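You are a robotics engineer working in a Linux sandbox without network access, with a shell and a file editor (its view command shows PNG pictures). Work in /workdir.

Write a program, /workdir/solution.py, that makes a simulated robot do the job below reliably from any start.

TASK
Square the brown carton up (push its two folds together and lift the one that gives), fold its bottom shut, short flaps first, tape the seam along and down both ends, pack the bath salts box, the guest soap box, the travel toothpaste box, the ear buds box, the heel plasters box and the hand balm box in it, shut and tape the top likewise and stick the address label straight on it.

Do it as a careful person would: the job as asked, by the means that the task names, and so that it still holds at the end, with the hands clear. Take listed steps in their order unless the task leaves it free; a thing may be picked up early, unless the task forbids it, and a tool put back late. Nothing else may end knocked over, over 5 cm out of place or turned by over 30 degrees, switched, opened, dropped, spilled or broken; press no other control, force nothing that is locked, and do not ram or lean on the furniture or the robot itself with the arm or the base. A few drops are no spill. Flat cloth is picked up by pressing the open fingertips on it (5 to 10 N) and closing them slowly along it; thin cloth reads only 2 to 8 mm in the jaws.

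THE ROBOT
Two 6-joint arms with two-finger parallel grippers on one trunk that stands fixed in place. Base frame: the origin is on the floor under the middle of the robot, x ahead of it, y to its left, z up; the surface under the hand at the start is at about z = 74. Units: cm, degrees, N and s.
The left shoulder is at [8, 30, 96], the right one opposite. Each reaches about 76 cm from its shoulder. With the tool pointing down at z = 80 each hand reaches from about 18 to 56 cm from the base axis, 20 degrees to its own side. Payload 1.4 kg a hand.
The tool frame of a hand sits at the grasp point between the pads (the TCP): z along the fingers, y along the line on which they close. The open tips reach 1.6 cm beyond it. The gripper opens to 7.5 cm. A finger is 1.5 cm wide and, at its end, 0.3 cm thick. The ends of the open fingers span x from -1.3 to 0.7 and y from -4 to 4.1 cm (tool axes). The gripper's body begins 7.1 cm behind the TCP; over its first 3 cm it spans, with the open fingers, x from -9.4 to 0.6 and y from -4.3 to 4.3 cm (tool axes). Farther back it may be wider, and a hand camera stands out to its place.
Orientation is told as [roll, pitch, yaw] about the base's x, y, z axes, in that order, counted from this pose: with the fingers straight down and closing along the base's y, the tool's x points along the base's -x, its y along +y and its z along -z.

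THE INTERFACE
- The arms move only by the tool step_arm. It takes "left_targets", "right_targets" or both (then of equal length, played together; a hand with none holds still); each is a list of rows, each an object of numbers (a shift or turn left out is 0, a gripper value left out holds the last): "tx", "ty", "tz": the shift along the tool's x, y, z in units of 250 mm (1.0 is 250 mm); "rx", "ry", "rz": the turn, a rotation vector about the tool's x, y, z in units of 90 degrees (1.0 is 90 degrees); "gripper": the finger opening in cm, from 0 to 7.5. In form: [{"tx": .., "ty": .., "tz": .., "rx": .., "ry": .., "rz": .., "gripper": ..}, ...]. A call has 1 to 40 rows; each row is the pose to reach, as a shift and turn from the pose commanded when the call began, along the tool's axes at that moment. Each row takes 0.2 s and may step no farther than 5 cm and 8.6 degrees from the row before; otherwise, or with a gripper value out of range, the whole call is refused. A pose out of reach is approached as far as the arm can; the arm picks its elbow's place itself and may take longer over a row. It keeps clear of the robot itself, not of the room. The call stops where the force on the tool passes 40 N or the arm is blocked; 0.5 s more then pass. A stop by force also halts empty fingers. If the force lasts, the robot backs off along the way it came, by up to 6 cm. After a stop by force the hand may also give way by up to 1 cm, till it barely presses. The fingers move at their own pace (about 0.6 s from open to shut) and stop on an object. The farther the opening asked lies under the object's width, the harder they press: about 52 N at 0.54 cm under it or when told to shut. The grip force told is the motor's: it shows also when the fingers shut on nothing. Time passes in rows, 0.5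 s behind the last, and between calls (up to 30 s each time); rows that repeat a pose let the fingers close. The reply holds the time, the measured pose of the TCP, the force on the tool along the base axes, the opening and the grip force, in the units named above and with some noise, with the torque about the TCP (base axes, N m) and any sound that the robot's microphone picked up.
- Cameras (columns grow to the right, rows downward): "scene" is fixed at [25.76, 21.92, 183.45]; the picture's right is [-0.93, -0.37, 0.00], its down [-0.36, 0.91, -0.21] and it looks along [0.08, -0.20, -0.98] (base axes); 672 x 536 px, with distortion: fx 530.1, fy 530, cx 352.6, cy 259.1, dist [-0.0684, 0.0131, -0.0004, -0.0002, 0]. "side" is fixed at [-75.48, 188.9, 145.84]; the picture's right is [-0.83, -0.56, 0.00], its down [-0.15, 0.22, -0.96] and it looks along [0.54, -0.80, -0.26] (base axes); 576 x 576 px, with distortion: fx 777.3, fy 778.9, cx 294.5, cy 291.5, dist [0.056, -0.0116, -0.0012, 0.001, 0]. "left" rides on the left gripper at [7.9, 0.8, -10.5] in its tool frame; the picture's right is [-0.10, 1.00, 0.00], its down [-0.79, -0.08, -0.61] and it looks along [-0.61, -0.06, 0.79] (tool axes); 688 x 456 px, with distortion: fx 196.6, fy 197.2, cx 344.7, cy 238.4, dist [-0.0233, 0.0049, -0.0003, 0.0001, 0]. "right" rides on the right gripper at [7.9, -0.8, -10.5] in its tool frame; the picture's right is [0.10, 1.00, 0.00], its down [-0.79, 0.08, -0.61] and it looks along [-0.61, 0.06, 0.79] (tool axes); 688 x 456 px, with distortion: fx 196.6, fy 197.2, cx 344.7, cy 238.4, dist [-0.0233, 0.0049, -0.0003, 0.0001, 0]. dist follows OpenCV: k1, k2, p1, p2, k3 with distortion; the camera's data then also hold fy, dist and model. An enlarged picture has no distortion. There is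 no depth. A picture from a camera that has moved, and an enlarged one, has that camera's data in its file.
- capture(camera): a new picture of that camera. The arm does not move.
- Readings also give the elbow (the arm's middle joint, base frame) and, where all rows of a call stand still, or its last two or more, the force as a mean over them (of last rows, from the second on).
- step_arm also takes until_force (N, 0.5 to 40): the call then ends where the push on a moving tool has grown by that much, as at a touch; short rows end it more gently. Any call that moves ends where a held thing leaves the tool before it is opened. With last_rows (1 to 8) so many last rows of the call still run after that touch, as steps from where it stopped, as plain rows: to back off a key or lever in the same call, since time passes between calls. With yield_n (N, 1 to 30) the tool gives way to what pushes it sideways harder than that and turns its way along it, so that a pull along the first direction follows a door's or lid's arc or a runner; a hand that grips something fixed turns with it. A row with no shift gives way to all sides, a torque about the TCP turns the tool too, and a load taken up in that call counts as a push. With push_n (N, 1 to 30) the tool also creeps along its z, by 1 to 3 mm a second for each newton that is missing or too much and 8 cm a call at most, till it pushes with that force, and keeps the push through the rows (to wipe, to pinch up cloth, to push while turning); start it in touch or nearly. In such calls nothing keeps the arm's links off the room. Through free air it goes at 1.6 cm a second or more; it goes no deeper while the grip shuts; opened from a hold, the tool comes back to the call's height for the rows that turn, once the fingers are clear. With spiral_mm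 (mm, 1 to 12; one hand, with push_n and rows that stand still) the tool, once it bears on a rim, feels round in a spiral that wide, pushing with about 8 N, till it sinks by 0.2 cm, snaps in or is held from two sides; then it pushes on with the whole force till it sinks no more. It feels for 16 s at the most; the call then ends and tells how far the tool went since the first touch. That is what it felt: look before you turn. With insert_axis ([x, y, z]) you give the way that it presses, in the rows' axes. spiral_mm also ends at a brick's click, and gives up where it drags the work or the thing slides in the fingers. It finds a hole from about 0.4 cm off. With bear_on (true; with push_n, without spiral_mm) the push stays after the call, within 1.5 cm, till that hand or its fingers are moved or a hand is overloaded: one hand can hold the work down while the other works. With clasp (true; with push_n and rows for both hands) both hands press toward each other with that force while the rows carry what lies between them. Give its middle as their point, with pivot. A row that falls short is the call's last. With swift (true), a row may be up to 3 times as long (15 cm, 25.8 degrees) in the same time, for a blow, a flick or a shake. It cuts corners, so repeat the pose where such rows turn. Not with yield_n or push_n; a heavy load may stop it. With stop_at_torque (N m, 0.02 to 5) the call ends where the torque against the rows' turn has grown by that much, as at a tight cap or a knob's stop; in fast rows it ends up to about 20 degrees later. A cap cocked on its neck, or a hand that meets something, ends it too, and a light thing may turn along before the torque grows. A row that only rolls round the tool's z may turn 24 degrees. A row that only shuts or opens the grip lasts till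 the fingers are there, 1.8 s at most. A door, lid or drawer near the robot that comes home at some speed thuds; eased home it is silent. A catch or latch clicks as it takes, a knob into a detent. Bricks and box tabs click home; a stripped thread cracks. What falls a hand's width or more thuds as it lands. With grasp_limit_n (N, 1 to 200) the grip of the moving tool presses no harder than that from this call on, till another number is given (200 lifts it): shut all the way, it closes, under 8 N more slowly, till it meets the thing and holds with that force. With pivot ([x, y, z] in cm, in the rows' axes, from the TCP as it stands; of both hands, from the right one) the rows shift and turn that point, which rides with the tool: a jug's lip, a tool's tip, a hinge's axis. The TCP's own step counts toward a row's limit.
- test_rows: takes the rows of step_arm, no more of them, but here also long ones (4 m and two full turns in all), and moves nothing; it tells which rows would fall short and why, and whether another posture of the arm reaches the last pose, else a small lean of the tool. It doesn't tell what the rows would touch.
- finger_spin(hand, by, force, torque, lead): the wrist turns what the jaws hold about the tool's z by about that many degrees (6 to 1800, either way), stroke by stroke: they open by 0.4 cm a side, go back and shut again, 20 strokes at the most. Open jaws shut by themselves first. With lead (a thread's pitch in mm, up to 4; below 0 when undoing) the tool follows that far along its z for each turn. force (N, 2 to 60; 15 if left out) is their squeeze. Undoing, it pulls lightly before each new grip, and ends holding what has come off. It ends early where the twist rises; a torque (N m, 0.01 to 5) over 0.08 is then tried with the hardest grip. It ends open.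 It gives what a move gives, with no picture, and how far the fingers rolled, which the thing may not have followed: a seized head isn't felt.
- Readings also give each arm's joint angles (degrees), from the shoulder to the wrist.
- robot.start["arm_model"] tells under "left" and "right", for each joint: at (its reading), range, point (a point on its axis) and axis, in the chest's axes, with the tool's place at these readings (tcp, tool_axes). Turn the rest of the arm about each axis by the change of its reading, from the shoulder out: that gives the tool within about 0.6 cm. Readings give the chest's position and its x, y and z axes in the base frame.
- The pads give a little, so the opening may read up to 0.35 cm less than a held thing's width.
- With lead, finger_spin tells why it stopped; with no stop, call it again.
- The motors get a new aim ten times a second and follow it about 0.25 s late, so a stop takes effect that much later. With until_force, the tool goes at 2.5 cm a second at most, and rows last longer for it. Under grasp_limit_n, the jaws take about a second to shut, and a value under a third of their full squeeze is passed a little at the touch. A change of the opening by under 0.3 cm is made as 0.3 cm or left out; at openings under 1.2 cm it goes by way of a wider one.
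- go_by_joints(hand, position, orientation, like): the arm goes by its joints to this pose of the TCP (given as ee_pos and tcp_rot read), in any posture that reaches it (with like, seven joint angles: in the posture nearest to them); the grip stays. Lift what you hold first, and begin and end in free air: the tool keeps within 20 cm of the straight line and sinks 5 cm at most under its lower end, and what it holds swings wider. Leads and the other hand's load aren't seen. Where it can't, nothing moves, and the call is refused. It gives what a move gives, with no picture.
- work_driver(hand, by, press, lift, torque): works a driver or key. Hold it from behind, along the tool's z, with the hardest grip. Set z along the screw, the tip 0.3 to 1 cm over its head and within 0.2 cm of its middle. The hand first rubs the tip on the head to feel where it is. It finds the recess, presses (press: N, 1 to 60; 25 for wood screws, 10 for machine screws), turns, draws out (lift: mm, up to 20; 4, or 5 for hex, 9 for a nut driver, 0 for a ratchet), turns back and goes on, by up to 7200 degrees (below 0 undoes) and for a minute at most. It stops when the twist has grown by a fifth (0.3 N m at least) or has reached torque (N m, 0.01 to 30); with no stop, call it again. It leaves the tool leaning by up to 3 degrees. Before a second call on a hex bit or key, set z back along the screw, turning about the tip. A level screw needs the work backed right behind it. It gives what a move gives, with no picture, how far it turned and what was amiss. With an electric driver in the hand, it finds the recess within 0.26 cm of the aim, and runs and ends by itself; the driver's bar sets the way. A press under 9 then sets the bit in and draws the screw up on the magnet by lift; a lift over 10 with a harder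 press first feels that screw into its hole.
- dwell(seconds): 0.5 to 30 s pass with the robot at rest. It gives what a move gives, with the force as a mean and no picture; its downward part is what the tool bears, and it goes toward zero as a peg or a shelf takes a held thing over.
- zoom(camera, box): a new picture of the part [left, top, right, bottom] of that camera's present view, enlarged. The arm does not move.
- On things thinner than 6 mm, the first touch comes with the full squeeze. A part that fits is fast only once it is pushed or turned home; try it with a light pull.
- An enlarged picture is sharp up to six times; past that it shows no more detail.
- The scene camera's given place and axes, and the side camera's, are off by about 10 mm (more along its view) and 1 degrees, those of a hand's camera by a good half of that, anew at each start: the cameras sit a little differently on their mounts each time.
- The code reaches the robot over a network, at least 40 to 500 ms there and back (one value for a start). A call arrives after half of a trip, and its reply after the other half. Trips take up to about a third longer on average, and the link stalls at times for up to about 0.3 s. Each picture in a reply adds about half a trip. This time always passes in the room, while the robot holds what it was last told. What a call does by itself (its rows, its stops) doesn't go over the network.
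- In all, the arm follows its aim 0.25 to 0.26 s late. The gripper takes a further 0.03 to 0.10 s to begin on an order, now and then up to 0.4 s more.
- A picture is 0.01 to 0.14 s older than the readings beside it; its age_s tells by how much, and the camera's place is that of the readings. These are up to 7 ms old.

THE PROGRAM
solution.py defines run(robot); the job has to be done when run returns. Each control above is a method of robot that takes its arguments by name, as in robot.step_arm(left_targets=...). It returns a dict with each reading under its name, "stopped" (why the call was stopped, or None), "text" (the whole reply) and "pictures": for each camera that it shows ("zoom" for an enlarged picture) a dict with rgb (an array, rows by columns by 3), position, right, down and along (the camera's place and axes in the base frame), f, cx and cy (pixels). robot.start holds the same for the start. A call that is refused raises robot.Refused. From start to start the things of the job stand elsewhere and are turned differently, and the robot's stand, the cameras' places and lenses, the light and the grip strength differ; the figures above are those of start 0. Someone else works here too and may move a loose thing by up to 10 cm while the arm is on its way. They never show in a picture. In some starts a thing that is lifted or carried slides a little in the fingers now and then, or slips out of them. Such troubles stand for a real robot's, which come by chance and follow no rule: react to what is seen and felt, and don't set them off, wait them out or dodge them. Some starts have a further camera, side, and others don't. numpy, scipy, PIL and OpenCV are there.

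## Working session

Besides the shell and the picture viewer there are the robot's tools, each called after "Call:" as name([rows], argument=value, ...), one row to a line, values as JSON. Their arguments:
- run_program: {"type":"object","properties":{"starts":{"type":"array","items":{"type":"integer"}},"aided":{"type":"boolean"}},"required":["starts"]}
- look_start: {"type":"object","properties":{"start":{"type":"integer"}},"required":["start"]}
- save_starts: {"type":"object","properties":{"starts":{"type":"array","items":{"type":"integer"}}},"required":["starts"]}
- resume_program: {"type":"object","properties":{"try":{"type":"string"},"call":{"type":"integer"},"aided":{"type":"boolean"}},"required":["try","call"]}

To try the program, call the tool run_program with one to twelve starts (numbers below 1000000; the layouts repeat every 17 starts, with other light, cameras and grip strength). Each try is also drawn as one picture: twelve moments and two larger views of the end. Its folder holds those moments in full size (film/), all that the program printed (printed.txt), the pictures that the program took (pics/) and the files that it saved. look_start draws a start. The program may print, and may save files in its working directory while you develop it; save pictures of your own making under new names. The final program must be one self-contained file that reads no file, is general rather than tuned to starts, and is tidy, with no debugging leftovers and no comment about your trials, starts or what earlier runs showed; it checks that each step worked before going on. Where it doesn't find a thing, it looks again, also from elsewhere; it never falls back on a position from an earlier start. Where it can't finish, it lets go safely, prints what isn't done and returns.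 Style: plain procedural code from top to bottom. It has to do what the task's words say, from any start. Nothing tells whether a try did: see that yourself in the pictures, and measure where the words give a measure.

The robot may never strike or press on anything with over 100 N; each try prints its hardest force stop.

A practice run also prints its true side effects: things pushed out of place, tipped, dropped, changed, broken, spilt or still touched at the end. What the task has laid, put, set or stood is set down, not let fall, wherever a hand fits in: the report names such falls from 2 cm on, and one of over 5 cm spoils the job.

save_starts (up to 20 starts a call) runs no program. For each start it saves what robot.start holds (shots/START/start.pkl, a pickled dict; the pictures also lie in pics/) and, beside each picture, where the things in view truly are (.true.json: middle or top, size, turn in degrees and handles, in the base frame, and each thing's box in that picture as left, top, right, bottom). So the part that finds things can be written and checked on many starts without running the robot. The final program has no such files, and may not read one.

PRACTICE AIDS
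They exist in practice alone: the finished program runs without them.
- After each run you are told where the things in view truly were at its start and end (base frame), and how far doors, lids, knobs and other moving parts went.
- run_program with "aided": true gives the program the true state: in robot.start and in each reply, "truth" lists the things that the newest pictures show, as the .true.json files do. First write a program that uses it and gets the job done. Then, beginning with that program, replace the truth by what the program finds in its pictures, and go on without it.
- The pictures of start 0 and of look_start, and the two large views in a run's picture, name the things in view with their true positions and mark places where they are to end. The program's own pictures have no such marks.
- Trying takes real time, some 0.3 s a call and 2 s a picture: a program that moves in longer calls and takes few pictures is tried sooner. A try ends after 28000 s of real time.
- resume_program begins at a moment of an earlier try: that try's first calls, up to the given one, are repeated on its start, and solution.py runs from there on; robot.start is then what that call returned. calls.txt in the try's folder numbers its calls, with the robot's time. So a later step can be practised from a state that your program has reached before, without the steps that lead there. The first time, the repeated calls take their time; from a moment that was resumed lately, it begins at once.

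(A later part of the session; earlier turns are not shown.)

```bash
cd /workdir; cat src/see.py
```

```text
# ---------------------------------------------------------------- pictures

# Colours against the table's: log red/green, log green/blue, log brightness, and the spreads of hue and of brightness.
PALETTE = [("table", 0.0, 0.01, -0.08, 0.04, 0.2), ("table", 0.02, 0.05, -0.5, 0.05, 0.25), ("floor", 0.24, 0.0, -0.45, 0.06, 0.4),
           ("dark", -0.07, -0.18, -1.3, 0.09, 0.4), ("white", -0.05, -0.12, 0.15, 0.04, 0.2),
           ("brown", 0.16, 0.17, -0.4, 0.05, 0.3), ("brown", 0.24, 0.28, -1.1, 0.07, 0.4), ("tape", 0.45, 0.65, -0.7, 0.13, 0.4),
           ("red", 1.1, -0.12, -1.4, 0.2, 0.5), ("pink", 0.58, -0.22, -0.75, 0.12, 0.45), ("purple", 0.23, -0.66, -0.85, 0.12, 0.45),
           ("blue", -0.5, -0.55, -0.75, 0.13, 0.45), ("yellow", 0.14, 1.0, -0.3, 0.16, 0.4), ("green", -0.28, 0.22, -0.45, 0.12, 0.45)]
COARSE = 170
PIXEL_ERROR, EDGE_ERROR = 1.2, 0.15


def told_pose(picture):
    return np.array(picture["position"], float), axes_of(*(unit(np.array(picture[key], float)) for key in ("right", "down", "along")))


def lens_of(picture):
    return np.array([[picture["f"], 0, picture["cx"]], [0, picture.get("fy", picture["f"]), picture["cy"]], [0, 0, 1]], float)


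def begin_seeing():
    """Note where the cameras are told to sit: the scene camera in the room, the others on their hands."""
    S.wide = {camera: S.robot.start["pictures"][camera] for camera in ("scene",) + HANDS}
    S.mount = {camera: told_pose(picture) for camera, picture in S.wide.items()}
    S.mount.update({hand: compose(invert(read_pose(hand)), S.mount[hand]) for hand in HANDS})
    S.flaw["scene"], S.white, S.former = np.zeros(6), {}, {}


def true_mount(camera, change=0.0):
    flaw = (S.flaw[camera] + change)[0 if camera == "scene" else 6:]
    return compose(S.mount[camera], (flaw[:3], from_rotvec(np.radians(flaw[3:6]))))


def camera_pose(camera, q, change=0.0):
    mount = true_mount(camera, change)
    return mount if camera == "scene" else compose(pose_at(camera, q, S.flaw[camera] + change), mount)


def view_pose(view, changes={}):
    flaw = (S.flaw[view.camera] + changes.get(view.camera, 0.0)).tobytes()
    if view.placed[0] != flaw:
        view.placed = flaw, camera_pose(view.camera, view.q, changes.get(view.camera, 0.0))
    return view.placed[1]


def project(lens, pose, points):
    """Pixel places and depths of points."""
    seen = (points - pose[0]) @ pose[1]
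    depth = np.maximum(seen[..., 2], 1.0)
    return seen[..., :2] / depth[..., None] * lens.diagonal()[:2] + lens[:2, 2], depth


def rays(lens, pose, pixels):
    return unit(vec(pixels[..., 0], pixels[..., 1], 1) @ np.linalg.inv(lens).T @ pose[1].T)


def hues(logs):
    return vec(logs[..., 0] - logs[..., 1], logs[..., 1] - logs[..., 2], logs[..., 1])


def behind_arms(eye, directions):
    """Which of these rays the robot's arms stop."""
    balls = np.vstack([body_balls(hand, where(hand), hand_balls(gap(hand))) for hand in HANDS])
    distance = norm(balls[:, :3] - eye)
    balls, distance = balls[distance > 6.5], distance[distance > 6.5]
    cone = np.sqrt(1 - np.minimum((balls[:, 3] + 0.3 + 0.015 * distance) / distance, 0.95) ** 2)
    return (directions @ unit(balls[:, :3] - eye).T > cone).any(-1)


def table_colour(colours, guess):
    """The commonest colour near a guess, or the guess if there is little of it."""
    colour = np.median(colours[colours[:, 1] > np.median(colours[:, 1])], 0) if guess is None else guess
    for _ in range(5):
        weights = np.exp(-((hues(colours - colour) / (0.04, 0.04, 0.3)) ** 2).sum(1) / 2) + 1e-9
        if weights.sum() < 100:
            break
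        colour = np.average(colours, 0, weights)
    return colour


def make_view(camera, picture):
    """A picture made ready for fitting: its edges, and coarse maps of its colours and of what the arms leave free."""
    rgb, lens = picture["rgb"], lens_of(picture)
    if "dist" in picture:
        rgb = cv2.undistort(rgb, lens, np.array(picture["dist"], float))
    q = None if camera == "scene" else inverse(camera, *compose(told_pose(picture), invert(S.mount[camera])))
    view = SimpleNamespace(camera=camera, q=q, placed=[None], shares={}, lens=lens, rgb=cv2.GaussianBlur(rgb.astype(np.float32), (0, 0), 0.6) + 8)
    scale = COARSE / max(rgb.shape[:2])
    small = cv2.resize(np.log(view.rgb), None, fx=scale, fy=scale, interpolation=cv2.INTER_AREA)
    view.coarse = np.array([[scale, 0, scale / 2 - 0.5], [0, scale, scale / 2 - 0.5], [0, 0, 1]]) @ lens
    pose = view_pose(view)
    view.rays = rays(view.coarse, pose, vec(*np.indices(small.shape[:2])[::-1]))
    view.free = ~behind_arms(pose[0], view.rays)
    spots = pose[0] + view.rays * (TABLE - pose[0][2]) / np.minimum(view.rays[..., 2:], -0.01)
    on_table = view.free & (abs(spots[..., :2] - (48, 0)) < (14, 60)).all(-1)
    if "dist" in picture:
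        S.white[camera] = table_colour(small[on_table], S.white.get(camera, S.white.get("scene")))
    entries = np.array([entry[1:] for entry in PALETTE])
    spreads = entries[:, (3, 3, 4)]
    cost = (((hues(small - S.white[camera])[..., None, :] - entries[:, :3]) / spreads) ** 2).sum(-1) / 2 + np.log(spreads).sum(1)
    odds = np.exp(cost.min(-1, keepdims=True) - cost)
    view.colours = (odds / odds.sum(-1, keepdims=True)).astype(np.float32)
    return view


def shoot(camera, around=None):
    """A list with the camera's view, enlarged round some points if these are given; empty if they lie outside it."""
    if around is None:
        return [make_view(camera, S.robot.capture(camera=camera)["pictures"][camera])]
    q = None if camera == "scene" else inverse(camera, *read_pose(camera))
    pixels, depth = project(lens_of(S.wide[camera]), camera_pose(camera, q), around)
    size = np.array(S.wide[camera]["rgb"].shape[1::-1])
    middle, half = (pixels.min(0) + pixels.max(0)) / 2, np.maximum(np.ptp(pixels, axis=0) / 2, size / 12)
    low, high = np.clip([middle - half, middle + half], 0, size).astype(int)
    if (high - low).min() < 30 or depth.max() < 5:
        return []
    return [make_view(camera, S.robot.zoom(camera=camera, box=[*map(int, low), *map(int, high)])["pictures"]["zoom"])]


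def share_of(view, colours):
    """For each coarse pixel, how sure it is to have one of these colours."""
    if colours not in view.shares:
        view.shares[colours] = view.colours @ np.array([entry[0] in colours for entry in PALETTE], np.float32)
    return view.shares[colours]


# ---------------------------------------------------------------- fitting things to pictures
# A thing is a list of parts, each a block or the cylinder within one. A change of a thing holds a shift and a turn
# in the room's axes, and for the carton also changes of its shear and of its eight flaps; a camera's adds to its flaw.

FLAPS = tuple((face, end) for end in ENDS for face in SHORT_FACES + LONG_FACES)


@functools.lru_cache(64)
def carton_shape(shear, angles):
    return [one for blocks in carton_parts(dict(zip(FLAPS, angles)), shear).values() for one in blocks]


def changed(name, change):
    """A thing's pose after a change, and the carton's shear and flaps."""
    change = np.r_[change, np.zeros(15)][:15]
    pose = S.pose[name][0] + change[:3], from_rotvec(np.radians(change[3:6])) @ S.pose[name][1]
    folds = S.shear + change[6], tuple(S.flaps.get(flap, 0.0) + more for flap, more in zip(FLAPS, change[7:]))
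    return (on_table(pose, carton_shape(*folds)) if name == "carton" else pose, *folds)


def parts_of(name, changes={}):
    """Places, axes and half sizes of a thing's parts."""
    pose, *folds = changed(name, changes.get(name, 0.0))
    places, axes, halves = map(np.array, zip(*(carton_shape(*folds) if name == "carton" else THINGS[name].parts)))
    return (*compose(pose, (places, axes)), halves)


@functools.cache
def wireframe(name):
    """The corners of a thing's parts, and points along their edges with the edge's way and its two faces' normals."""
    corners, samples = [], []
    for k, (_, _, half) in enumerate(THINGS[name].parts):
        sides = 24 if k in THINGS[name].round else 4
        normals = toward(np.arange(sides) * 360 / sides)
        ring = toward((np.arange(sides) + 0.5) * 360 / sides) / cos_sin(180 / sides)[0] * half
        corners += [(k, *(corner + z * Z)) for corner in ring for z in (-half[2], half[2])]
        edges = [(ring[i - 1] + up * half, ring[i] + up * half, normals[i], up) for i in range(sides) for up in (Z, -Z)]
        edges += [(ring[i - 1] - Z * half, ring[i - 1] + Z * half, normals[i - 1], normals[i]) for i in range(sides)]
        for a, b, first, second in edges:
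            count = round(norm(b - a) / 1.0)
            samples += [(k, *(a + (b - a) * (i + 1) / (count + 1)), *unit(b - a), *first, *second) for i in range(count)]
    corners, samples = np.array(corners), np.array(samples)
    return (corners[:, 0].astype(int), corners[:, 1:]), (samples[:, 0].astype(int), *samples[:, 1:].reshape(-1, 4, 3).swapaxes(0, 1))


def corners_of(name, changes={}):
    part, points = wireframe(name)[0]
    return point_of(pick(parts_of(name, changes), part), points)


def silhouette(view, name, corners, changes={}):
    """A coarse mask of a thing, its area with what lies outside the view, and its pixels to a cm."""
    (pixels, depth), part = project(view.coarse, view_pose(view, changes), corners), wireframe(name)[0][0]
    mask, pixels = np.zeros(view.free.shape, np.uint8), (pixels * 8).astype(np.int32)
    for k in range(part[-1] + 1) if depth.max() > 3 else ():
        cv2.fillConvexPoly(mask, cv2.convexHull(pixels[part == k]), 1, shift=3)
    return mask, cv2.contourArea(cv2.convexHull(pixels)) / 64, view.coarse[0, 0] / depth.mean()


def likeness(views, name, changes={}):
    """For each view, how well a thing's colours fill its outline and end there, and how much of the outline is in sight."""
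    corners, results = corners_of(name, changes), []
    for view in views:
        mask, whole, scale = silhouette(view, name, corners, changes)
        width = 2 * max(1, round(min(1.5 * scale, 8))) + 1
        share = share_of(view, THINGS[name].colours)
        inside, ring = share[(mask > 0) & view.free], share[(cv2.dilate(mask, np.ones((width, width), np.uint8)) > mask) & view.free]
        in_sight = min(1.0, len(inside) / (whole + 1)) * min(1.0, whole / 150)
        results.append((inside.mean() - ring.mean(), in_sight) if len(inside) and len(ring) else (0, 0))
    return np.array(results).T


def outline_score(views, names, changes={}):
    return sum((quality - 0.2) @ in_sight for quality, in_sight in (likeness(views, name, changes) for name in names))


def accept(changes):
    for name, change in changes.items():
        if name in S.flaw:
            S.flaw[name] = S.flaw[name] + change
            continue
        pose, shear, angles = changed(name, change)
        if name == "carton":
            S.shear, S.flaps = shear, dict(zip(FLAPS, angles))
        note(name, pose)


def climb(score, name, steps, rounds=3):
    """Change a thing or camera by ever smaller steps, one number at a time, as long as that raises a score."""
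    change = np.zeros(len(steps))
    best = score({name: change})
    for moves in [np.diag(steps)[np.nonzero(steps)] / 2 ** k for k in range(rounds)]:
        for _ in range(8):
            before = best
            for trial in (*moves, *-moves):
                value = score({name: change + trial})
                if value > best:
                    best, change = value, change + trial
            if best == before:
                break
    accept({name: change})
    return best


def obstructed(eye, points, blocks):
    """For each point and block, whether the block lies in the way from the eye to the point."""
    places, axes, halves = blocks
    start = apply(transposed(axes), eye - places)
    way = np.einsum("nj,mjk->nmk", points - eye, axes)
    way[abs(way) < 1e-9] = 1e-9
    ends = (np.array([-1, 1])[:, None, None, None] * (halves + 0.06) - start) / way
    enter, leave = ends.min(0).max(-1), ends.max(0).min(-1)
    return (enter < leave) & (enter < 1) & (leave > 0)


def edge_points(name, changes={}):
    part, points = wireframe(name)[1][:2]
    return point_of(pick(parts_of(name, changes), part), points)


def edge_profiles(view, name, changes, reach, others):
    """For the points in sight on the outlines of a thing's parts: their numbers, the places across the edge that are
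    looked at, the change of colour at each, the edge's normal and the pixels to a cm."""
    pose, parts = view_pose(view, changes), parts_of(name, changes)
    part, points, *directions = wireframe(name)[1]
    points = point_of(pick(parts, part), points)
    way, first, second = (apply(parts[1][part], direction) for direction in directions)
    sight = points - pose[0]
    pixels, depth = project(view.lens, pose, points)
    size = np.array(view.rgb.shape[1::-1])
    faces = np.sum([(normal * sight).sum(1) < 0 for normal in (first, second)], 0)
    shown = (faces == 1) | (faces == 2) & (name in BOX_SIZES)
    k = np.nonzero(shown & (depth > 4) & (abs(pixels - size / 2) < size / 2 - 4).all(1))[0]
    column, row = (pixels[k] / size * view.free.shape[::-1]).astype(int).T
    k = k[view.free[row, column]]
    hidden = obstructed(pose[0], points[k], [np.concatenate(pair) for pair in zip(parts, others)])
    hidden[np.arange(len(k)), part[k]] = False
    k = k[~hidden.any(1)]
    along = unit(project(view.lens, pose, points[k] + 0.05 * way[k])[0] - pixels[k] + 1e-9)
    normal, scale = along[:, ::-1] * (-1, 1), view.lens[0, 0] / depth[k]
    line = pixels[k, None] + (np.maximum(reach * scale, 3.0)[:, None] * np.linspace(-1, 1, 25))[..., None] * normal[:, None]
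    strip = (line + np.array([-0.25, 0, 0.25])[:, None, None, None] * (scale[:, None] * along)[:, None]).astype(np.float32)
    colours = sum(cv2.remap(view.rgb, places, None, cv2.INTER_LINEAR, borderMode=cv2.BORDER_REPLICATE) for places in strip) if len(k) else np.ones((0, 25, 3))
    slope = ndimage.gaussian_filter1d(colours / colours.mean(1, keepdims=True), 1.2, axis=1, order=1, mode="nearest")
    return k, line, norm(hues(slope) * (6.0, 4.5, 1.5)), normal, scale


def others_than(name):
    """The blocks that may hide a thing."""
    blocks = [STAND, MAST] + [one for key, blocks in S.blocks.items() for one in blocks if key != name and not (name == "carton" and key in CARTON_PARTS)]
    return [np.array(part) for part in zip(*blocks)]


def edge_matches(view, name, changes, reach, others):
    """Where the picture has an edge near each point in sight: its number, the edge's place and normal, and its pixels to a cm."""
    k, line, contrast, normal, scale = edge_profiles(view, name, changes, reach, others)
    peaks = (contrast >= np.roll(contrast, 1, 1)) & (contrast >= np.roll(contrast, -1, 1)) & (contrast > 0.03)
    best = (peaks * contrast / (contrast + 0.15) * (1 - 0.7 * np.linspace(-1, 1, 25) ** 2))[:, 1:-1].argmax(1) + 1
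    rows = np.arange(len(k))
    before, at, after = (contrast[rows, best + i] for i in (-1, 0, 1))
    finer = np.clip(0.5 * (before - after) / np.minimum(before - 2 * at + after, -1e-9), -0.5, 0.5)
    found = line[rows, best] + finer[:, None] * (line[:, 1] - line[:, 0])
    return (*pick((k, found, normal, scale), peaks[rows, best]), len(k))


def snap_to_edges(views, names, spreads, reaches=(1.2, 0.8, 0.5, 0.35, 0.35)):
    """Fit the edges of things to those in the views. Spreads tell how far each number of a thing or camera may be off.

    Gives for each thing the share of its edges in sight that were found in their places."""
    changes = {name: np.zeros(len(spread)) for name, spread in spreads.items()}
    unknowns = [(name, k) for name, spread in spreads.items() for k in np.nonzero(spread)[0]]
    others = {name: others_than(name) for name in names}

    def misses(changes):
        points = {name: edge_points(name, changes) for name in names}
        poses = [view_pose(view, changes) for view in views]
        return np.concatenate([((project(views[i].lens, poses[i], points[name][k])[0] - found) * normal).sum(1) / scale
                               for (i, name), (k, found, normal, scale, _) in matches.items()])

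    for reach in reaches:
        matches = {(i, name): edge_matches(view, name, changes, reach, others[name]) for i, view in enumerate(views) for name in names}
        errors = np.concatenate([np.hypot(EDGE_ERROR, PIXEL_ERROR / match[3]) for match in matches.values()])
        miss = misses(changes)
        slopes = np.array([misses({**changes, name: changes[name] + 0.01 * (np.arange(len(changes[name])) == k)}) - miss for name, k in unknowns]).T / 0.01
        firmness = np.array([spreads[name][k] ** -2.0 for name, k in unknowns])
        pull = firmness * [changes[name][k] + (S.flaw[name][k] if name in S.flaw else 0) for name, k in unknowns]
        step = np.zeros(len(unknowns))
        for _ in range(4):
            weights = 1 / (errors ** 2 * (1 + ((miss + slopes @ step) / np.maximum(reach / 4, errors / 2.5)) ** 2))
            step = -np.linalg.solve(slopes.T * weights @ slopes + np.diag(firmness), slopes.T * weights @ miss + pull)
        for (name, k), more in zip(unknowns, step):
            changes[name][k] += more
    owner = np.concatenate([[name] * len(match[0]) for (_, name), match in matches.items()])
    fine = abs(misses(changes)) < 1.2 * errors
    accept(changes)
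    return {name: fine[owner == name].sum() / (10 + sum(match[-1] for key, match in matches.items() if key[1] == name)) for name in names}
```

```bash
cd /workdir; cat src/find.py src/job.py
```

```text
# ---------------------------------------------------------------- finding things and calibrating

def thing(colours, parts, height, width=5.0, round=(), solid=None, anchor=np.zeros(3)):
    """Its colours and parts, the height of its frame, the width and middle of its patch of colour, and the blocks to keep clear of."""
    return SimpleNamespace(colours=colours, parts=parts, height=height, width=width, round=round, solid=solid or parts, anchor=anchor)


BOX_SIZES = {"heel plasters box": (7.5, 5.0, 2.4), "travel toothpaste box": (11.5, 3.4, 2.8), "guest soap box": (8.2, 5.2, 3.0),
             "bath salts box": (8.8, 5.2, 4.0), "hand balm box": (5.6, 4.8, 4.0), "ear buds box": (7.8, 4.8, 3.8)}
BOX_COLOURS = ("red pink", "white green", "purple", "white pink", "yellow", "blue pink")
LABEL = block((0, 0, 0), (3.8, 5.7, 0.02))
THINGS = {
    "carton": thing("brown tape", carton_shape(90.0, (0.0,) * 8), TABLE + 0.62, 25),
    "leaflet": thing("white brown tape", [block((0, -2.95, 0), (21, 0.2, 14.85), turn(X, -26.8))], 87.3),
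    "gun": thing("red tape", [block((-9, -1.7, -0.4), (6.35, 1.1, 2.1)), block((3.6, 0.9, 0.1), (5.3, 5.3, 2.4)),
                              block((3.6, 0.9, 2.55), (3.65, 3.65, 0.05)), block((14.17, -5.05, 0.1), (1.2, 1.2, 2.6))], 76.9, 10,
                 round=(1, 2, 3), anchor=vec(3.6, 0.9, 0)),
    "label": thing("white", [LABEL], 81.5, 8, solid=[LABEL, block((0, 2.6, -3.8), (6, 5.9, 3.7))]),
    **{name: thing(colours, [block((0, 0, 0), np.array(size) / 2)], TABLE + size[2] / 2)
       for (name, size), colours in zip(BOX_SIZES.items(), BOX_COLOURS)}}
ON_TABLE = np.array([1.0, 1, 0, 0, 0, 4])
FLAW_SPREAD = {"scene": np.array([0.7, 0.7, 2.0, 0.8, 0.8, 0.8]),
               **{hand: np.array([0.4, 0.4, 0.5, 2.2, 1.5, 3.5, 0.4, 0.4, 1.1, 0.4, 0.4, 0.4, 0.2, 0.25, 0.3, 0.2, 0.4, 0]) for hand in HANDS}}
UNKNOWN = [block((70, 0, 78), (52, 80, 4.5)), block((75, 0, 90), (15, 60, 14))]
# Postures of the left arm from which its camera sees the table; the right arm takes their mirror images.
SURVEY = np.array([(35, 6, 152, -50, 70, 86), (8, 28, 120, 75, 65, -99), (25, 30, 102, 76, 56, 54), (-45, 44, 74, 77, -19, 73),
                   (-44, 57, 47, 69, -23, 108), (-51, 54, 37, 75, -34, -91), (-64, 14, 158, -75, -27, -99), (-66, -1, 158, -40, -76, 47)], float)


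def note(name, pose):
    if name == "carton":
        note_carton(pose)
    else:
        S.pose[name], S.blocks[name] = pose[:2], blocks_at(pose, THINGS[name].solid)


def forget(name):
    if name in S.pose:
        S.former[name] = S.pose.pop(name)
    for key in CARTON_PARTS if name == "carton" else [name]:
        S.blocks.pop(key, None)


def surroundings(name, by=3.0):
    """Points round a thing, that far out."""
    return (corners_of(name)[:, None] + by * vec(*grid((-1, 1), (-1, 1), (-0.3, 0.3)))).reshape(-1, 3)


def without_others(view, name):
    """A view with all known things but one left out."""
    taken = sum((silhouette(view, known, corners_of(known))[0] for known in THINGS if known in S.pose and known != name), np.uint8(~view.free))
    return SimpleNamespace(**{**vars(view), "free": view.free & (cv2.dilate(taken, np.ones((2, 2))) == 0)})


def colour_votes(views, places, colours):
    """For each place of a grid, in how many views it has one of these colours and in how many it is in sight."""
    votes = 0
    for view in views:
        pixels, depth = project(view.coarse, view_pose(view), places)
        layers = np.dstack([share_of(view, colours) * view.free, view.free])
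        votes = votes + cv2.remap(layers, pixels.astype(np.float32), None, cv2.INTER_LINEAR) * (depth > 5)[..., None]
    return votes


def patches(views, name):
    """Places where the views have a patch of a thing's colours."""
    places = vec(*np.meshgrid(np.arange(10, 92), np.arange(-72, 72)), THINGS[name].height)
    votes = colour_votes(views, places, THINGS[name].colours)
    near, wide = (cv2.GaussianBlur(votes[..., 0] / (votes[..., 1] + 0.2), (0, 0), k * THINGS[name].width) for k in (0.35, 1.0))
    peaks = (near - wide == cv2.dilate(near - wide, np.ones((5, 5)))) & (near - wide > 0.04)
    return places[peaks][np.argsort((wide - near)[peaks])[:6]]


def quality_of(views, name):
    quality, in_sight = likeness(views, name)
    return quality @ in_sight / (in_sight.sum() + 0.05)


def find(name, views, axes=turn(Z, np.arange(0, 180, 30.0)), places=None):
    """Search views for a thing that is turned about one of these ways; gives how well it fits, or 0."""
    whole, views, tries, results = views, [without_others(view, name) for view in views], [], [(0, None)]
    for place, R in itertools.product(patches(views, name) if places is None else places, axes):
        S.pose[name] = place - R @ THINGS[name].anchor, R
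        tries.append((outline_score(views, [name]), S.pose[name]))
    starts = []
    for _, S.pose[name] in sorted(tries, key=lambda one: -one[0])[:4]:
        climb(lambda changes: outline_score(views, [name], changes), name, 2 * ON_TABLE)
        starts.append(S.pose[name])
    if name in S.former:
        starts += [(S.former[name][0], turn(Z, by) @ S.former[name][1]) for by in ((0, 90) if name in BOX_SIZES else (0,))]
    for S.pose[name] in starts:
        if quality_of(views, name) > 0.2:
            edges = snap_to_edges(whole, [name], {name: 3 * ON_TABLE}, (1.5, 1.2, 0.8, 0.5, 0.35, 0.35))[name]
            fit = quality_of(views, name) + 2 * edges
            results.append((fit * (fit > 1.3), S.pose[name]))
    fit, pose = max(results, key=lambda one: one[0])
    S.pose.pop(name, None)
    if fit:
        note(name, pose)
    else:
        forget(name)
    return fit


def flat_axes(heading):
    """The carton's axes when it lies on its front wall with its bottom to the robot."""
    along = toward(heading)
    return axes_of(along, -Z, np.cross(along, -Z))


HINTS = {"carton": [flat_axes(np.arange(-135, -44, 15.0))], "label": [turn(Z, np.arange(-150, -29, 30.0))],
         "leaflet": [turn(Z, vec(-90)), vec(*grid(np.arange(66, 100, 6), np.arange(-30, 31, 10), 87.3))],
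         "gun": [turn(Z, np.arange(0, 360, 20.0))]}


def find_all(views):
    """Search views for all things that are not known yet; of the two white boxes, the one that fits better comes first."""
    white = {name: 0 for name in BOX_SIZES if "white" in THINGS[name].colours and name not in S.pose}
    for name in THINGS:
        if name not in S.pose and name not in white:
            find(name, views, *HINTS.get(name, ()))
    for name in white:
        white[name] = find(name, views)
        forget(name)
    for name in sorted(white, key=white.get, reverse=True):
        find(name, views)


def found():
    return [name for name in THINGS if name in S.pose]


def calibrate(scene_views, hand_views):
    """Fit the flaws of arms and cameras and the places of all things to the views; gives the things that fit badly or are missing."""
    def fit_all(*reaches):
        return snap_to_edges(views, found(), {**FLAW_SPREAD, **{name: 3 * ON_TABLE for name in found()}}, reaches)

    views = scene_views + hand_views
    find_all(scene_views)
    if len(found()) < 3:
        return list(THINGS)
    for hand in HANDS:
        own = [view for view in hand_views if view.camera == hand]
        climb(lambda changes: outline_score(own, found(), changes), hand, np.r_[2, 2, 2, 3, 3, 3, np.zeros(12)], 2)
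    shares = fit_all(2.0, 1.6, 1.2, 0.8, 0.5)
    doubtful = ["hand balm box"] + [name for name in THINGS if shares.get(name, 0) < 0.7]
    for _ in range(3):
        for name in doubtful:
            forget(name)
        find_all(views)
        shares = fit_all(1.2, 1.0, 0.8, 0.6, 0.5, 0.35, 0.35)
        doubtful = [name for name in THINGS if shares.get(name, 0) < 0.55]
        if not doubtful:
            break
    dbg(' '.join(f'{k[:2]}{x*100:.0f}' for k, x in shares.items()))
    return doubtful


def survey_poses(hand):
    return [posture(hand, q) for q in SURVEY]


def survey():
    """Look at the table from above and from both hands, to find the things and the flaws of arms and cameras."""
    for name in THINGS:
        forget(name)
    S.blocks["unknown"] = UNKNOWN
    fingers(left=0, right=0)
    park(*sorted(HANDS, key=lambda hand: -abs(where(hand)[0][1])))
    scene_views, hand_views = shoot("scene"), []
    for hand in HANDS:
        for pose in survey_poses(hand):
            go(hand, pose)
            rest()
            hand_views += shoot(hand)
        park(hand)
    missing = [name for name in calibrate(scene_views, hand_views) if name not in S.pose]
    require(not missing, "found no " + ", ".join(missing))
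    del S.blocks["unknown"]
    S.near_edge, S.home = min(corners_of(name)[:, 0].min() for name in THINGS), S.pose["gun"]


def views_of(name):
    """Enlarged views of a thing from all the cameras that face it."""
    return [view for camera in S.wide for view in shoot(camera, surroundings(name))]


def search(name):
    """Find a thing that is not where it was: from here, with the arms out of the way, and then from elsewhere."""
    forget(name)
    views = [view for camera in S.wide for view in shoot(camera)]
    for hand, pose in [(hand, PARK[hand]) for hand in HANDS] + [pair for poses in zip(*map(survey_poses, HANDS)) for pair in zip(HANDS, poses)]:
        if find(name, views, *HINTS.get(name, ())):
            return
        if margin(hand, pose, riding(hand), room(), arm_now(other(hand))) > 1:
            go(hand, pose)
            views += shoot(hand) + (shoot("scene") if pose is PARK[hand] else [])
    raise Trouble(f"the {name} is nowhere to be seen")


def relocate(name):
    """Look anew at a thing that lies on the table; gives the shift and turn by which it was found off."""
    before = S.pose.get(name) or S.former[name]
    if name == "carton":
        track()
    elif name not in S.pose or snap_to_edges(views_of(name), [name], {name: ON_TABLE})[name] < 0.55:
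        search(name)
    return compose(S.pose[name], invert(before))


def stayed(name):
    """Look at a thing that a hand has come near to; gives the small move of it that was seen."""
    before, hands = S.pose[name], dict(S.sent)
    moved_by = relocate(name)
    same = all(S.sent[hand] is hands[hand] for hand in HANDS)
    require(same and norm(S.pose[name][0] - before[0]) < 1.2 and angle_between(S.pose[name][1], before[1]) < 8, f"the {name} has moved")
    return moved_by


def track(*flaps):
    """Look anew at the carton: its place, its shear and the angles of these flaps."""
    views = views_of("carton")
    climb(lambda changes: outline_score(views, ["carton"], changes), "carton", np.r_[1.5 * ON_TABLE, 6.0])
    spread = np.r_[2 * ON_TABLE, 8.0, [15.0 * (flap in flaps) for flap in FLAPS]]
    return snap_to_edges(views, ["carton"], {"carton": spread})["carton"]


def take_up(hand, name, grip, balls):
    forget(name)
    S.held[hand], S.grip[hand], S.carried[hand] = name, grip, moved(balls, invert(grip))


def let_go(hand, pose, opening):
    """Open the fingers from the thing that they have set down at this pose."""
    name = S.held.pop(hand)
    del S.grip[hand], S.carried[hand]
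    note(name, pose)
    fingers(**{hand: opening}, grasp_limit_n=200)


def look_in_hand(hand):
    """Measure how a thing sits in the hand that holds it."""
    name, before = S.held[hand], S.grip[hand]
    S.pose[name] = compose(where(hand), invert(before))
    if snap_to_edges(views_of(name), [name], {name: np.array([0.6, 0.6, 0.6, 4, 4, 4])})[name] > 0.5:
        take_up(hand, name, compose(invert(S.pose[name]), where(hand)), moved(S.carried[hand], before))
    forget(name)


# ---------------------------------------------------------------- the job

def stand_upside_down():
    track()
    raise_carton("bottom", UPSIDE_DOWN_SPOTS)
    stand_by("left")
    track()


def set_square(end, spot):
    carry_by_short_flaps(end, spot_pose(spot, end))
    stand_by(*HANDS)
    track()


def fold_long_flaps(end):
    slide_carton(end, seam_spot(end))
    break_long_flaps(end)
    look_at_flaps(LONG_FACES, end)


def lay_down():
    lay_on_side(LYING_SPOTS)
    stand_by("right")
    track()


def stand_upright():
    raise_carton("top", UPRIGHT_SPOTS)
    stand_by("left")
    track()
    slide_carton("top", spot_pose(PACKING_SPOT, "top"))


def put_label_on():
    track()
    take_label()
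    stick_label()


def clear_table():
    for name in sorted(SLOTS, key=lambda name: -abs(S.pose[name][0][1] + 7)):
        clear_away(name)


STEPS = [("find the things", survey), ("lay the tape gun ready", turn_gun), ("make room", clear_table), ("square the carton up", square_up),
         ("stand the carton on its top", stand_upside_down), ("set the carton square", set_square, "bottom", UPSIDE_DOWN_SPOTS[0]),
         ("fold the short bottom flaps", fold_short_flaps, "bottom"), ("fold the long bottom flaps", fold_long_flaps, "bottom"),
         ("tape the bottom", tape_seam, "bottom"), ("lay the carton over", lay_down), ("stand the carton upright", stand_upright),
         *((f"pack the {name}", pack_box, name) for name in SLOTS),
         ("fold the short top flaps", fold_short_flaps, "top"), ("fold the long top flaps", fold_long_flaps, "top"),
         ("tape the top", tape_seam, "top"), ("stick the label on", put_label_on), ("put the tape gun back", return_gun)]
```

```bash
cd /workdir; cat src/fold.py src/square.py
```

```text
# ---------------------------------------------------------------- folding flaps

TIP_BALL = vec(-0.2, 0, 1.1)
FORK, SPREAD = 3.5, 6.5
BREAK_ANGLES = (0, 15, 30, 45, 60, 75, 90)
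BREAK_REACH = (6.0, 6.0, 6.2, 6.3, 6.0, 5.6, 5.3)
INTO_PINCH, OVER_FLAP = -1.2 * Z, 3.0 * Z


def with_tip(pose, push, tip=TIP_BALL):
    """The same pose, pushing with the fingertips."""
    return placed(point_of(pose, tip), pose[1], tip, push)


def facing(face):
    pair = SHORT_FACES if face in SHORT_FACES else LONG_FACES
    return pair[face == pair[0]]


def outward(face):
    return S.pose["carton"][1] @ wall_frame(face, S.shear)[1]


def seam_direction():
    """The way that the tape runs: along the carton, from the robot's right to its left."""
    along = S.pose["carton"][1][:, 0]
    return along * np.sign(along[1])


def faces_for_hands(pair):
    """The face of a pair that lies on each hand's side."""
    left = max(pair, key=lambda face: outward(face)[1])
    return {"left": left, "right": facing(left)}


def note_flaps(pair, end, angle):
    S.flaps.update({(face, end): angle for face in pair})
    note_carton(S.pose["carton"])


def flap_spot(face, end, angle, reach=None):
    """Where the middle of the fingertips lies when they touch a flap's outer face, and that face's normal."""
    pose = compose(S.pose["carton"], flap_frame(face, end, angle, S.shear))
    reach = np.interp(angle, BREAK_ANGLES, BREAK_REACH) if reach is None else reach
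    return point_of(pose, vec(0, reach, 0.6 + WALL / 2)), pose[1][:, 2]


def folded_with(face, end):
    """A flap and those that it comes to lie on."""
    return [(face, end)] + [(short, end) for short in SHORT_FACES if face in LONG_FACES]


def flap_blocks(face, end, angle):
    return blocks_at(S.pose["carton"], [flap_block(face, end, angle, S.shear)])


def touches(hand, spot, normal, touched, blocks, rival, R=ORIENTATIONS, opening=0.0):
    """All poses with the fingertips at a spot on some blocks' face, and their margins."""
    R = R[R[:, :, 2] @ normal < -0.25]
    poses = spot - R @ TIP_BALL, R
    return poses, np.minimum(margin(hand, poses, hand_balls(opening, 1.0), blocks, rival),
                             3 * clearance(moved(hand_balls(opening, -1.0), poses), touched))


def best_touch(hand, spot, normal, rival, R=ORIENTATIONS, opening=0.0):
    """The pose that presses most squarely on a spot of the carton and leaves room, and its margin."""
    poses, margins = touches(hand, spot, normal, room(), room(*CARTON_PARTS), rival, R, opening)
    margins = np.minimum(margins, slack(hand, shifted(poses, 3 * normal)) / 6)
    k = np.argmax(np.minimum(margins, 2.0) - poses[1][:, :, 2] @ normal)
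    return pick(poses, k), margins[k]


def ghost(spot, out):
    """Balls about where a hand will be that reaches for a spot from outside and above."""
    return np.array([(*(spot + d * unit(out + 1.5 * Z)), d / 3) for d in (1, 4, 8, 12)])


def push_flap(hand, face, end, path, tip, holding):
    """Fold a flap as hard as it takes, while the other hand backs the light carton."""
    helper, out = other(hand), outward(face)
    push, held = 4.0 if face in SHORT_FACES else 6.0, where(helper)[0]
    for pose, angle in zip(path[1:], BREAK_ANGLES[1:]):
        normal = flap_spot(face, end, angle)[1]
        for _ in range(4):
            move(**{hand: [with_tip(pose, -push * normal, tip)], helper: [with_tip(holding, push * (normal @ out) * out)]}, step=1.0)
            slid = (where(helper)[0] - held) @ out
            lag = (point_of(where(hand), tip) - point_of(pose, tip) - slid * out) @ normal + 0.08 * push
            push = np.clip(push + 1.8 * (lag - 0.4), 2.0, 18.0)
            if lag < 1.0:
                break


def fork_tip(flip):
    return vec(-0.2, flip * (FORK / 2 + 0.15), 1.3)


def fork_options(hand, face, end, angle, flip, rival, leans):
    """Poses in which the open fingers straddle a flap at this angle and the outer one's pad bears on it, and their margins."""
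    slant, lean = grid(range(-60, 61, 6), leans)
    c, s = cos_sin(slant)
    R = S.pose["carton"][1] @ flap_frame(face, end, lean)[1] @ tool(vec(s, -c, 0), flip * Z)
    spot, normal = flap_spot(face, end, angle)
    poses = spot - 0.3 * normal - R @ fork_tip(flip), R
    margins = margin(hand, poses, hand_balls(FORK), room(*folded_with(face, end)), rival)
    return poses, margins if angle else np.minimum(margins, slack(hand, shifted(poses, OVER_FLAP)) / 6 + 0.5)


def plan_fork(hand, face, end, rival, first=(0,), later=range(-40, 1, 8)):
    """The pinch of a flap, the poses that fold it with the outer finger, and their least margin."""
    plans = [smoothest(hand, [fork_options(hand, face, end, angle, flip, rival, later if angle else first) for angle in BREAK_ANGLES])
             for flip in (1, -1)]
    path, least = max(plans, key=lambda plan: plan[1])
    return shifted(path[0], (FORK / 2 - 0.15 - WALL / 2) * outward(face) + INTO_PINCH), path, least


def fork_flap(hand, face, end, path, holding):
    """Let go of a pinched flap and fold it."""
    fingers(**{hand: FORK})
    move(**{hand: path[:1]}, step=1.0)
    push_flap(hand, face, end, path, fork_tip(np.sign(path[0][1][:, 1] @ outward(face))), holding)


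def plan_short_breaks(end):
    """The right hand's pinch of its short flap, each hand's poses that fold its flap, and the least margin."""
    faces = faces_for_hands(SHORT_FACES)
    rival = ghost(flap_spot(faces["right"], end, 0)[0], np.zeros(3))
    pinch, paths, margins = {}, {}, {}
    for hand in ("left", "right", "left"):
        pinch[hand], paths[hand], margins[hand] = plan_fork(hand, faces[hand], end, rival)
        rival = body_balls(hand, pinch[hand], hand_balls(0))
    return pinch["right"], paths, min(margins.values())


def break_short_flaps(end):
    """Fold the short flaps for the first time: the left one while the right one is pinched, which keeps the
    carton square, and the right one while the left hand backs the end wall."""
    faces = faces_for_hands(SHORT_FACES)
    pinch, paths, least = plan_short_breaks(end)
    dbg("break short", least.round(1), *[desc(h, paths[h][k]) for h in HANDS for k in (0, -1)])
    stop, out = flap_spot(faces["left"], end, 0, -0.9)
    fingers(left=FORK, right=5)
    go("left", shifted(paths["left"][0], OVER_FLAP + out))
    go("right", shifted(pinch, OVER_FLAP - INTO_PINCH))
    stayed("carton")
    move([shifted(paths["left"][0], out)], [pinch], step=1.0)
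    fingers(5, right=0)
    pinched("right")
    fork_flap("left", faces["left"], end, paths["left"], pinch)
    dbg(fl('left'))
    move(paths["left"][:2:-1] + [shifted(paths["left"][3], 3 * Z)], [pinch], step=1.5)
    note_flaps([faces["left"]], end, 45.0)
    backing, also = best_touch("left", stop, out, np.vstack([body_balls("right", pose, hand_balls(FORK)) for pose in paths["right"]]))
    dbg("backing", also, desc("left", backing))
    fingers(left=0)
    go("left", shifted(backing, 2.5 * out))
    move([backing], step=0.8)
    fork_flap("right", faces["right"], end, paths["right"], backing)
    dbg(fl('right'))
    move([backing, shifted(backing, 2.5 * out)], paths["right"][:2:-1] + [shifted(paths["right"][3], 3 * Z)], step=1.5)
    note_flaps([faces["right"]], end, 45.0)


OVERBEND = (20, 55, 90, 120, 148)


def plan_overbend(end):
    """For each hand the poses that press its short flap deep into the carton, and the least margin."""
    faces = faces_for_hands(SHORT_FACES)
    blocks = room(*[(face, end) for face in SHORT_FACES])
    rivals = [ghost(flap_spot(faces["right"], end, angle)[0], outward(faces["right"])) for angle in OVERBEND]
    paths, margins = {}, {}
    for hand in 2 * HANDS:
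        face = faces[hand]
        paths[hand], margins[hand] = smoothest(hand, [
            touches(hand, *flap_spot(face, end, angle, 5.0 + (angle < 60)), flap_blocks(face, end, max(angle, 40)), blocks, rival)
            for angle, rival in zip(OVERBEND, rivals)])
        rivals = [body_balls(hand, pose, hand_balls(0, 1.0)) for pose in paths[hand]]
    return paths, min(margins.values())


def overbend_short_flaps(end):
    """Press both short flaps in so far and so long that they spring back to about level."""
    faces = faces_for_hands(SHORT_FACES)
    paths, least = plan_overbend(end)
    dbg("overbend", least.round(1), *[desc(h, paths[h][k]) for h in HANDS for k in (0, -1)])
    fingers(left=0, right=0)
    for hand in HANDS:
        go(hand, paths[hand][0])
    move(**{hand: [with_tip(pose, -min(3, angle / 30) * flap_spot(faces[hand], end, angle)[1])
                   for pose, angle in zip(paths[hand], OVERBEND)] for hand in HANDS}, step=1.0)
    rest(20)
    dbg(fl("held"))
    move(**{hand: paths[hand][::-1] for hand in HANDS}, step=1.5)
    note_flaps(SHORT_FACES, end, 90.0)


def side_touches(spot, normal, touched, blocks, rival):
    """The right hand touches a long side with both fingers, side by side, so that the carton cannot swivel."""
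    R = aim(heading_of(seam_direction()) - 90, np.arange(30, 80, 5), np.zeros(10))
    return touches("right", spot, normal, touched, blocks, rival, R, SPREAD)


def plan_long_breaks(end):
    """The left hand's pinch and poses for the far flap, the right one's for the near flap and wall, and the least margin."""
    faces = faces_for_hands(LONG_FACES)
    far, near = faces["left"], faces["right"]
    stop, out = flap_spot(near, end, 0, -0.8)
    pinch, far_path, least = plan_fork("left", far, end, ghost(stop, 3 * out))
    rival = body_balls("left", pinch, hand_balls(0))
    _, near_path, also = plan_fork("right", near, end, rival, (-16, -24, -32), (-16, -24, -32))
    blocks = room("walls", *folded_with(near, end))
    backing, third = smoothest("right", [side_touches(stop + d * out, out, room(), blocks, rival) for d in (2.5, 0)])
    return pinch, far_path, near_path, backing, min(least, also, third)


def break_long_flaps(end):
    """Fold each long flap down and hold it till its crease gives; they spring back about half way."""
    faces = faces_for_hands(LONG_FACES)
    pinch, far_path, near_path, backing, least = plan_long_breaks(end)
    dbg("break long", least.round(1), desc("left", pinch), desc("left", far_path[-1]), desc("right", near_path[0]), desc("right", near_path[-1]), desc("right", backing[1]))
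    fingers(left=5, right=FORK)
    go("left", shifted(pinch, OVER_FLAP - INTO_PINCH))
    go("right", shifted(near_path[0], OVER_FLAP + outward(faces["right"])))
    stayed("carton")
    move([pinch], [shifted(near_path[0], outward(faces["right"]))], step=1.0)
    fingers(5, left=0)
    pinched("left")
    fork_flap("right", faces["right"], end, near_path, pinch)
    move([pinch], [with_tip(near_path[-1], -8 * Z)])
    rest(15)
    move(right=near_path[:0:-1], step=1.5)
    dbg(fl("back"))
    note_flaps([faces["right"]], end, 53.0)
    fingers(right=SPREAD)
    go("right", backing[0])
    move(right=backing[1:], step=0.8)
    fork_flap("left", faces["left"], end, far_path[:5], backing[1])
    move([far_path[3], far_path[2], shifted(far_path[2], 4 * Z)], backing[::-1], step=1.5)
    note_flaps([faces["left"]], end, 37.0)


def pinches(depth, alongs=(0.0,)):
    """Ways to pinch a flap, in its own frame: anywhere along it, slanted within its plane and either way round."""
    along, slant, flip = grid(alongs, range(-60, 61, 6), (1, -1))
    c, s = cos_sin(slant)
    return vec(along, FLAP - depth, 0), tool(vec(s, -c, 0), vec(0, 0, flip))


def carry_by_short_flaps(end, target):
    """Pinch both short flaps, set the carton down at a pose and pull it square."""
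    faces = faces_for_hands(SHORT_FACES)
    start, grips, paths = S.pose["carton"], pinches(1.3), {}
    flaps = lambda hand, t: compose(between(start, target, t), flap_frame(faces[hand], end, 0, S.shear + t * (91 - S.shear)))
    for hand in HANDS:
        own = [one for name, blocks in carton_parts(S.flaps).items() if name != (faces[hand], end) for one in blocks]
        first = compose(flaps(hand, 0), grips)
        margins = np.minimum.reduce([margin(hand, first, hand_balls(5), room((faces[hand], end))), slack(hand, shifted(first, OVER_FLAP - INTO_PINCH)) / 6,
                             margin(hand, compose(flaps(hand, 1), grips), hand_balls(3), room(*CARTON_PARTS) + blocks_at(target, own))])
        k = np.argmax(np.minimum(margins, 2.5) - abs(grips[1][:, 0, 2]))
        paths[hand] = [shifted(compose(flaps(hand, t), pick(grips, k)), 0.5 * Z * (0 < t < 1)) for t in np.linspace(0, 1, 7)]
        dbg('carry', hand, margins[k])
    fingers(left=5, right=5)
    for hand in HANDS:
        go(hand, shifted(paths[hand][0], OVER_FLAP - INTO_PINCH))
    stayed("carton")
    move(**{hand: paths[hand][:1] for hand in HANDS}, step=1.0)
    fingers(5, left=0, right=0)
    pinched(*HANDS)
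    move(**paths, step=1.0, hold=2)
    fingers(left=4, right=4)
    lift(OVER_FLAP - INTO_PINCH, *HANDS)
    note_carton(target, 90.0)


def angles_of(pair, end):
    return np.array([S.flaps.get((face, end), 0.0) for face in pair])


def look_at_flaps(pair, end):
    stand_by(*HANDS)
    track(*[(face, end) for face in pair])
    return angles_of(pair, end)


def fold_short_flaps(end):
    if angles_of(SHORT_FACES, end).min() < 25:
        break_short_flaps(end)
        look_at_flaps(SHORT_FACES, end)
    overbend_short_flaps(end)
    require(look_at_flaps(SHORT_FACES, end).min() > 72, "the short flaps do not stay down")


# ---------------------------------------------------------------- squaring the carton up

# For each angle between the walls: the push along the diagonal, the push down on the right fold, the right
# fingers' tilt toward the carton, the height of the left fingertips, and how far the carton has slid along.
SQUARING = np.array([(2, 10, 0, 15, 0.2, 0), (9, 22, 0, 15, 0.2, 0), (16, 22, 0, 15, 0.2, 0), (30, 16, 0, 14, 0.2, 0),
                     (50, 10, 0, 10, 0.2, 0), (70, 7, 0, 4, 0.4, 0), (88, 5, 0, 0, 0.9, 1), (105, 4, 2, -5, 0.6, 1), (120, 3, 6, -8, 0.6, 1)])
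SPRING_BACK = ((130, 7), (138, 6), (125, 4), (110, 2), (95, 1), (85, 0))
FINGER_BACK, FINGER_SLOPE = vec(-1.3, 0, 1.6), vec(-0.7, 0, -1)


def flat_place(pose):
    """Where the lying carton's lower wall has its middle, and its heading."""
    return point_of(pose, wall_frame("front", S.shear)[0]) * (1, 1, 0) + TABLE * Z, heading_of(pose[1][:, 0])


def squaring_place():
    return vec(47.5, np.clip(flat_place(S.pose["carton"])[0][1], -4, 5), TABLE), -90.0


def at_folds(place, heading, angle, push, down=0.0, tilt=15.0, height=0.2, leans=(8.0, 10.0)):
    """The hands' poses at the two folds. The right fold lies under the sloping back of the fingers and rises with them."""
    along, frame, (c, s) = toward(heading), turn(Z, heading + 90), cos_sin(angle)
    left = place - (11 + 0.35 * s) * along + height * Z
    right = place + (11 + 15 * c + 0.35 * s) * along + (15 * s + 0.9) * Z
    way = unit(left - right)
    left_axes = frame @ rpy(-30 - max(angle - 60, 0) / 3, -leans[0], 0)
    right_axes = frame @ turn(X, tilt) @ turn(Y, -leans[1] - 0.3 * min(angle, 70)) @ TOOL_DOWN @ turn(Z, -90)
    return {"left": placed(left, left_axes, TIP, -push * way * (1, 1, 0) - 3 * Z * (angle < 60)),
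            "right": placed(right, right_axes, FINGER_BACK + min(1.5, 0.6 + angle / 40) * FINGER_SLOPE, push * way - down * Z)}


def reach_for_folds(place, heading):
    """The hands' leans that suit this place best, and their poses just outside the folds."""
    options = np.arange(-20.0, 45, 6)
    leans, outside = [], {}
    for hand in HANDS:
        poses = [shifted(at_folds(place, heading, S.shear, 0, leans=(lean, lean))[hand][:2], -1.8 * SIDE[hand] * toward(heading)) for lean in options]
        margins = [min(margin(hand, pose, hand_balls(0), room(*CARTON_PARTS)[1:]), slack(hand, shifted(pose, 4 * Z)) / 6, 2.5) for pose in poses]
        k = np.argmax(margins - abs(options - 10) / 30)
        dbg('folds', hand, options[k], margins[k])
        leans.append(options[k])
        outside[hand] = poses[k]
    return np.array(leans), outside


def push_folds_together(strength):
    """Take the flat carton between the fingertips, slide it to where there is room, and open it well past square."""
    start, end = flat_place(S.pose["carton"]), squaring_place()
    leans, outside = reach_for_folds(*start)
    fingers(left=0, right=0)
    for hand in HANDS:
        go(hand, shifted(outside[hand], 4 * Z))
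    stayed("carton")
    start, angle = flat_place(S.pose["carton"]), S.shear
    leans, outside = reach_for_folds(*start)
    move(**{hand: [shifted(pose, 3 * Z), with_tip(pose, -3 * Z)] for hand, pose in outside.items()}, step=0.8)
    rows = [at_folds(start[0] + t * (end[0] - start[0]), start[1] + t * wrap(end[1] - start[1]), angle, push, 2.0 * (angle < 8),
                     leans=leans + t * ((8, 10) - leans)) for t, push in ((0, 5), (0, 9), (0.25, 9), (0.5, 9), (0.75, 9), (1, 9))]
    move(**{hand: [row[hand] for row in rows] for hand in HANDS}, step=1.0, swing=3.0)
    dbg(fl('slid'))
    slide = max(end[0][1] + 3, 0) * toward(end[1])
    for stage, push, down, tilt, height, slid in SQUARING[SQUARING[:, 0] >= angle - 3]:
        poses = at_folds(end[0] + slid * slide, end[1], stage, strength * push, down, tilt, height)
        move([poses["left"]], [poses["right"]], step=1.0)
        dbg(fl(stage))
    move([shifted(poses["left"][:2], 14 * unit(Z - toward(end[1])))])
    rows = [at_folds(end[0] + slide, end[1], stage, 0, down, tilt)["right"] for stage, down in SPRING_BACK]
    move(right=[row for row in rows for _ in range(2)] + [shifted(rows[-1][:2], 5 * toward(end[1]) + 3 * Z)], step=1.0)
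    R = flat_axes(end[1])
    note_carton((end[0] + slide + 4 * toward(end[1]) + WIDE * Z, R), 88.0)


def square_up():
    for strength in (1.0, 1.15, 1.2):
        track()
        if S.shear > 55:
            return
        push_folds_together(strength)
        stand_by(*HANDS)
    track()
    require(S.shear > 55, "the carton stays flat")
```

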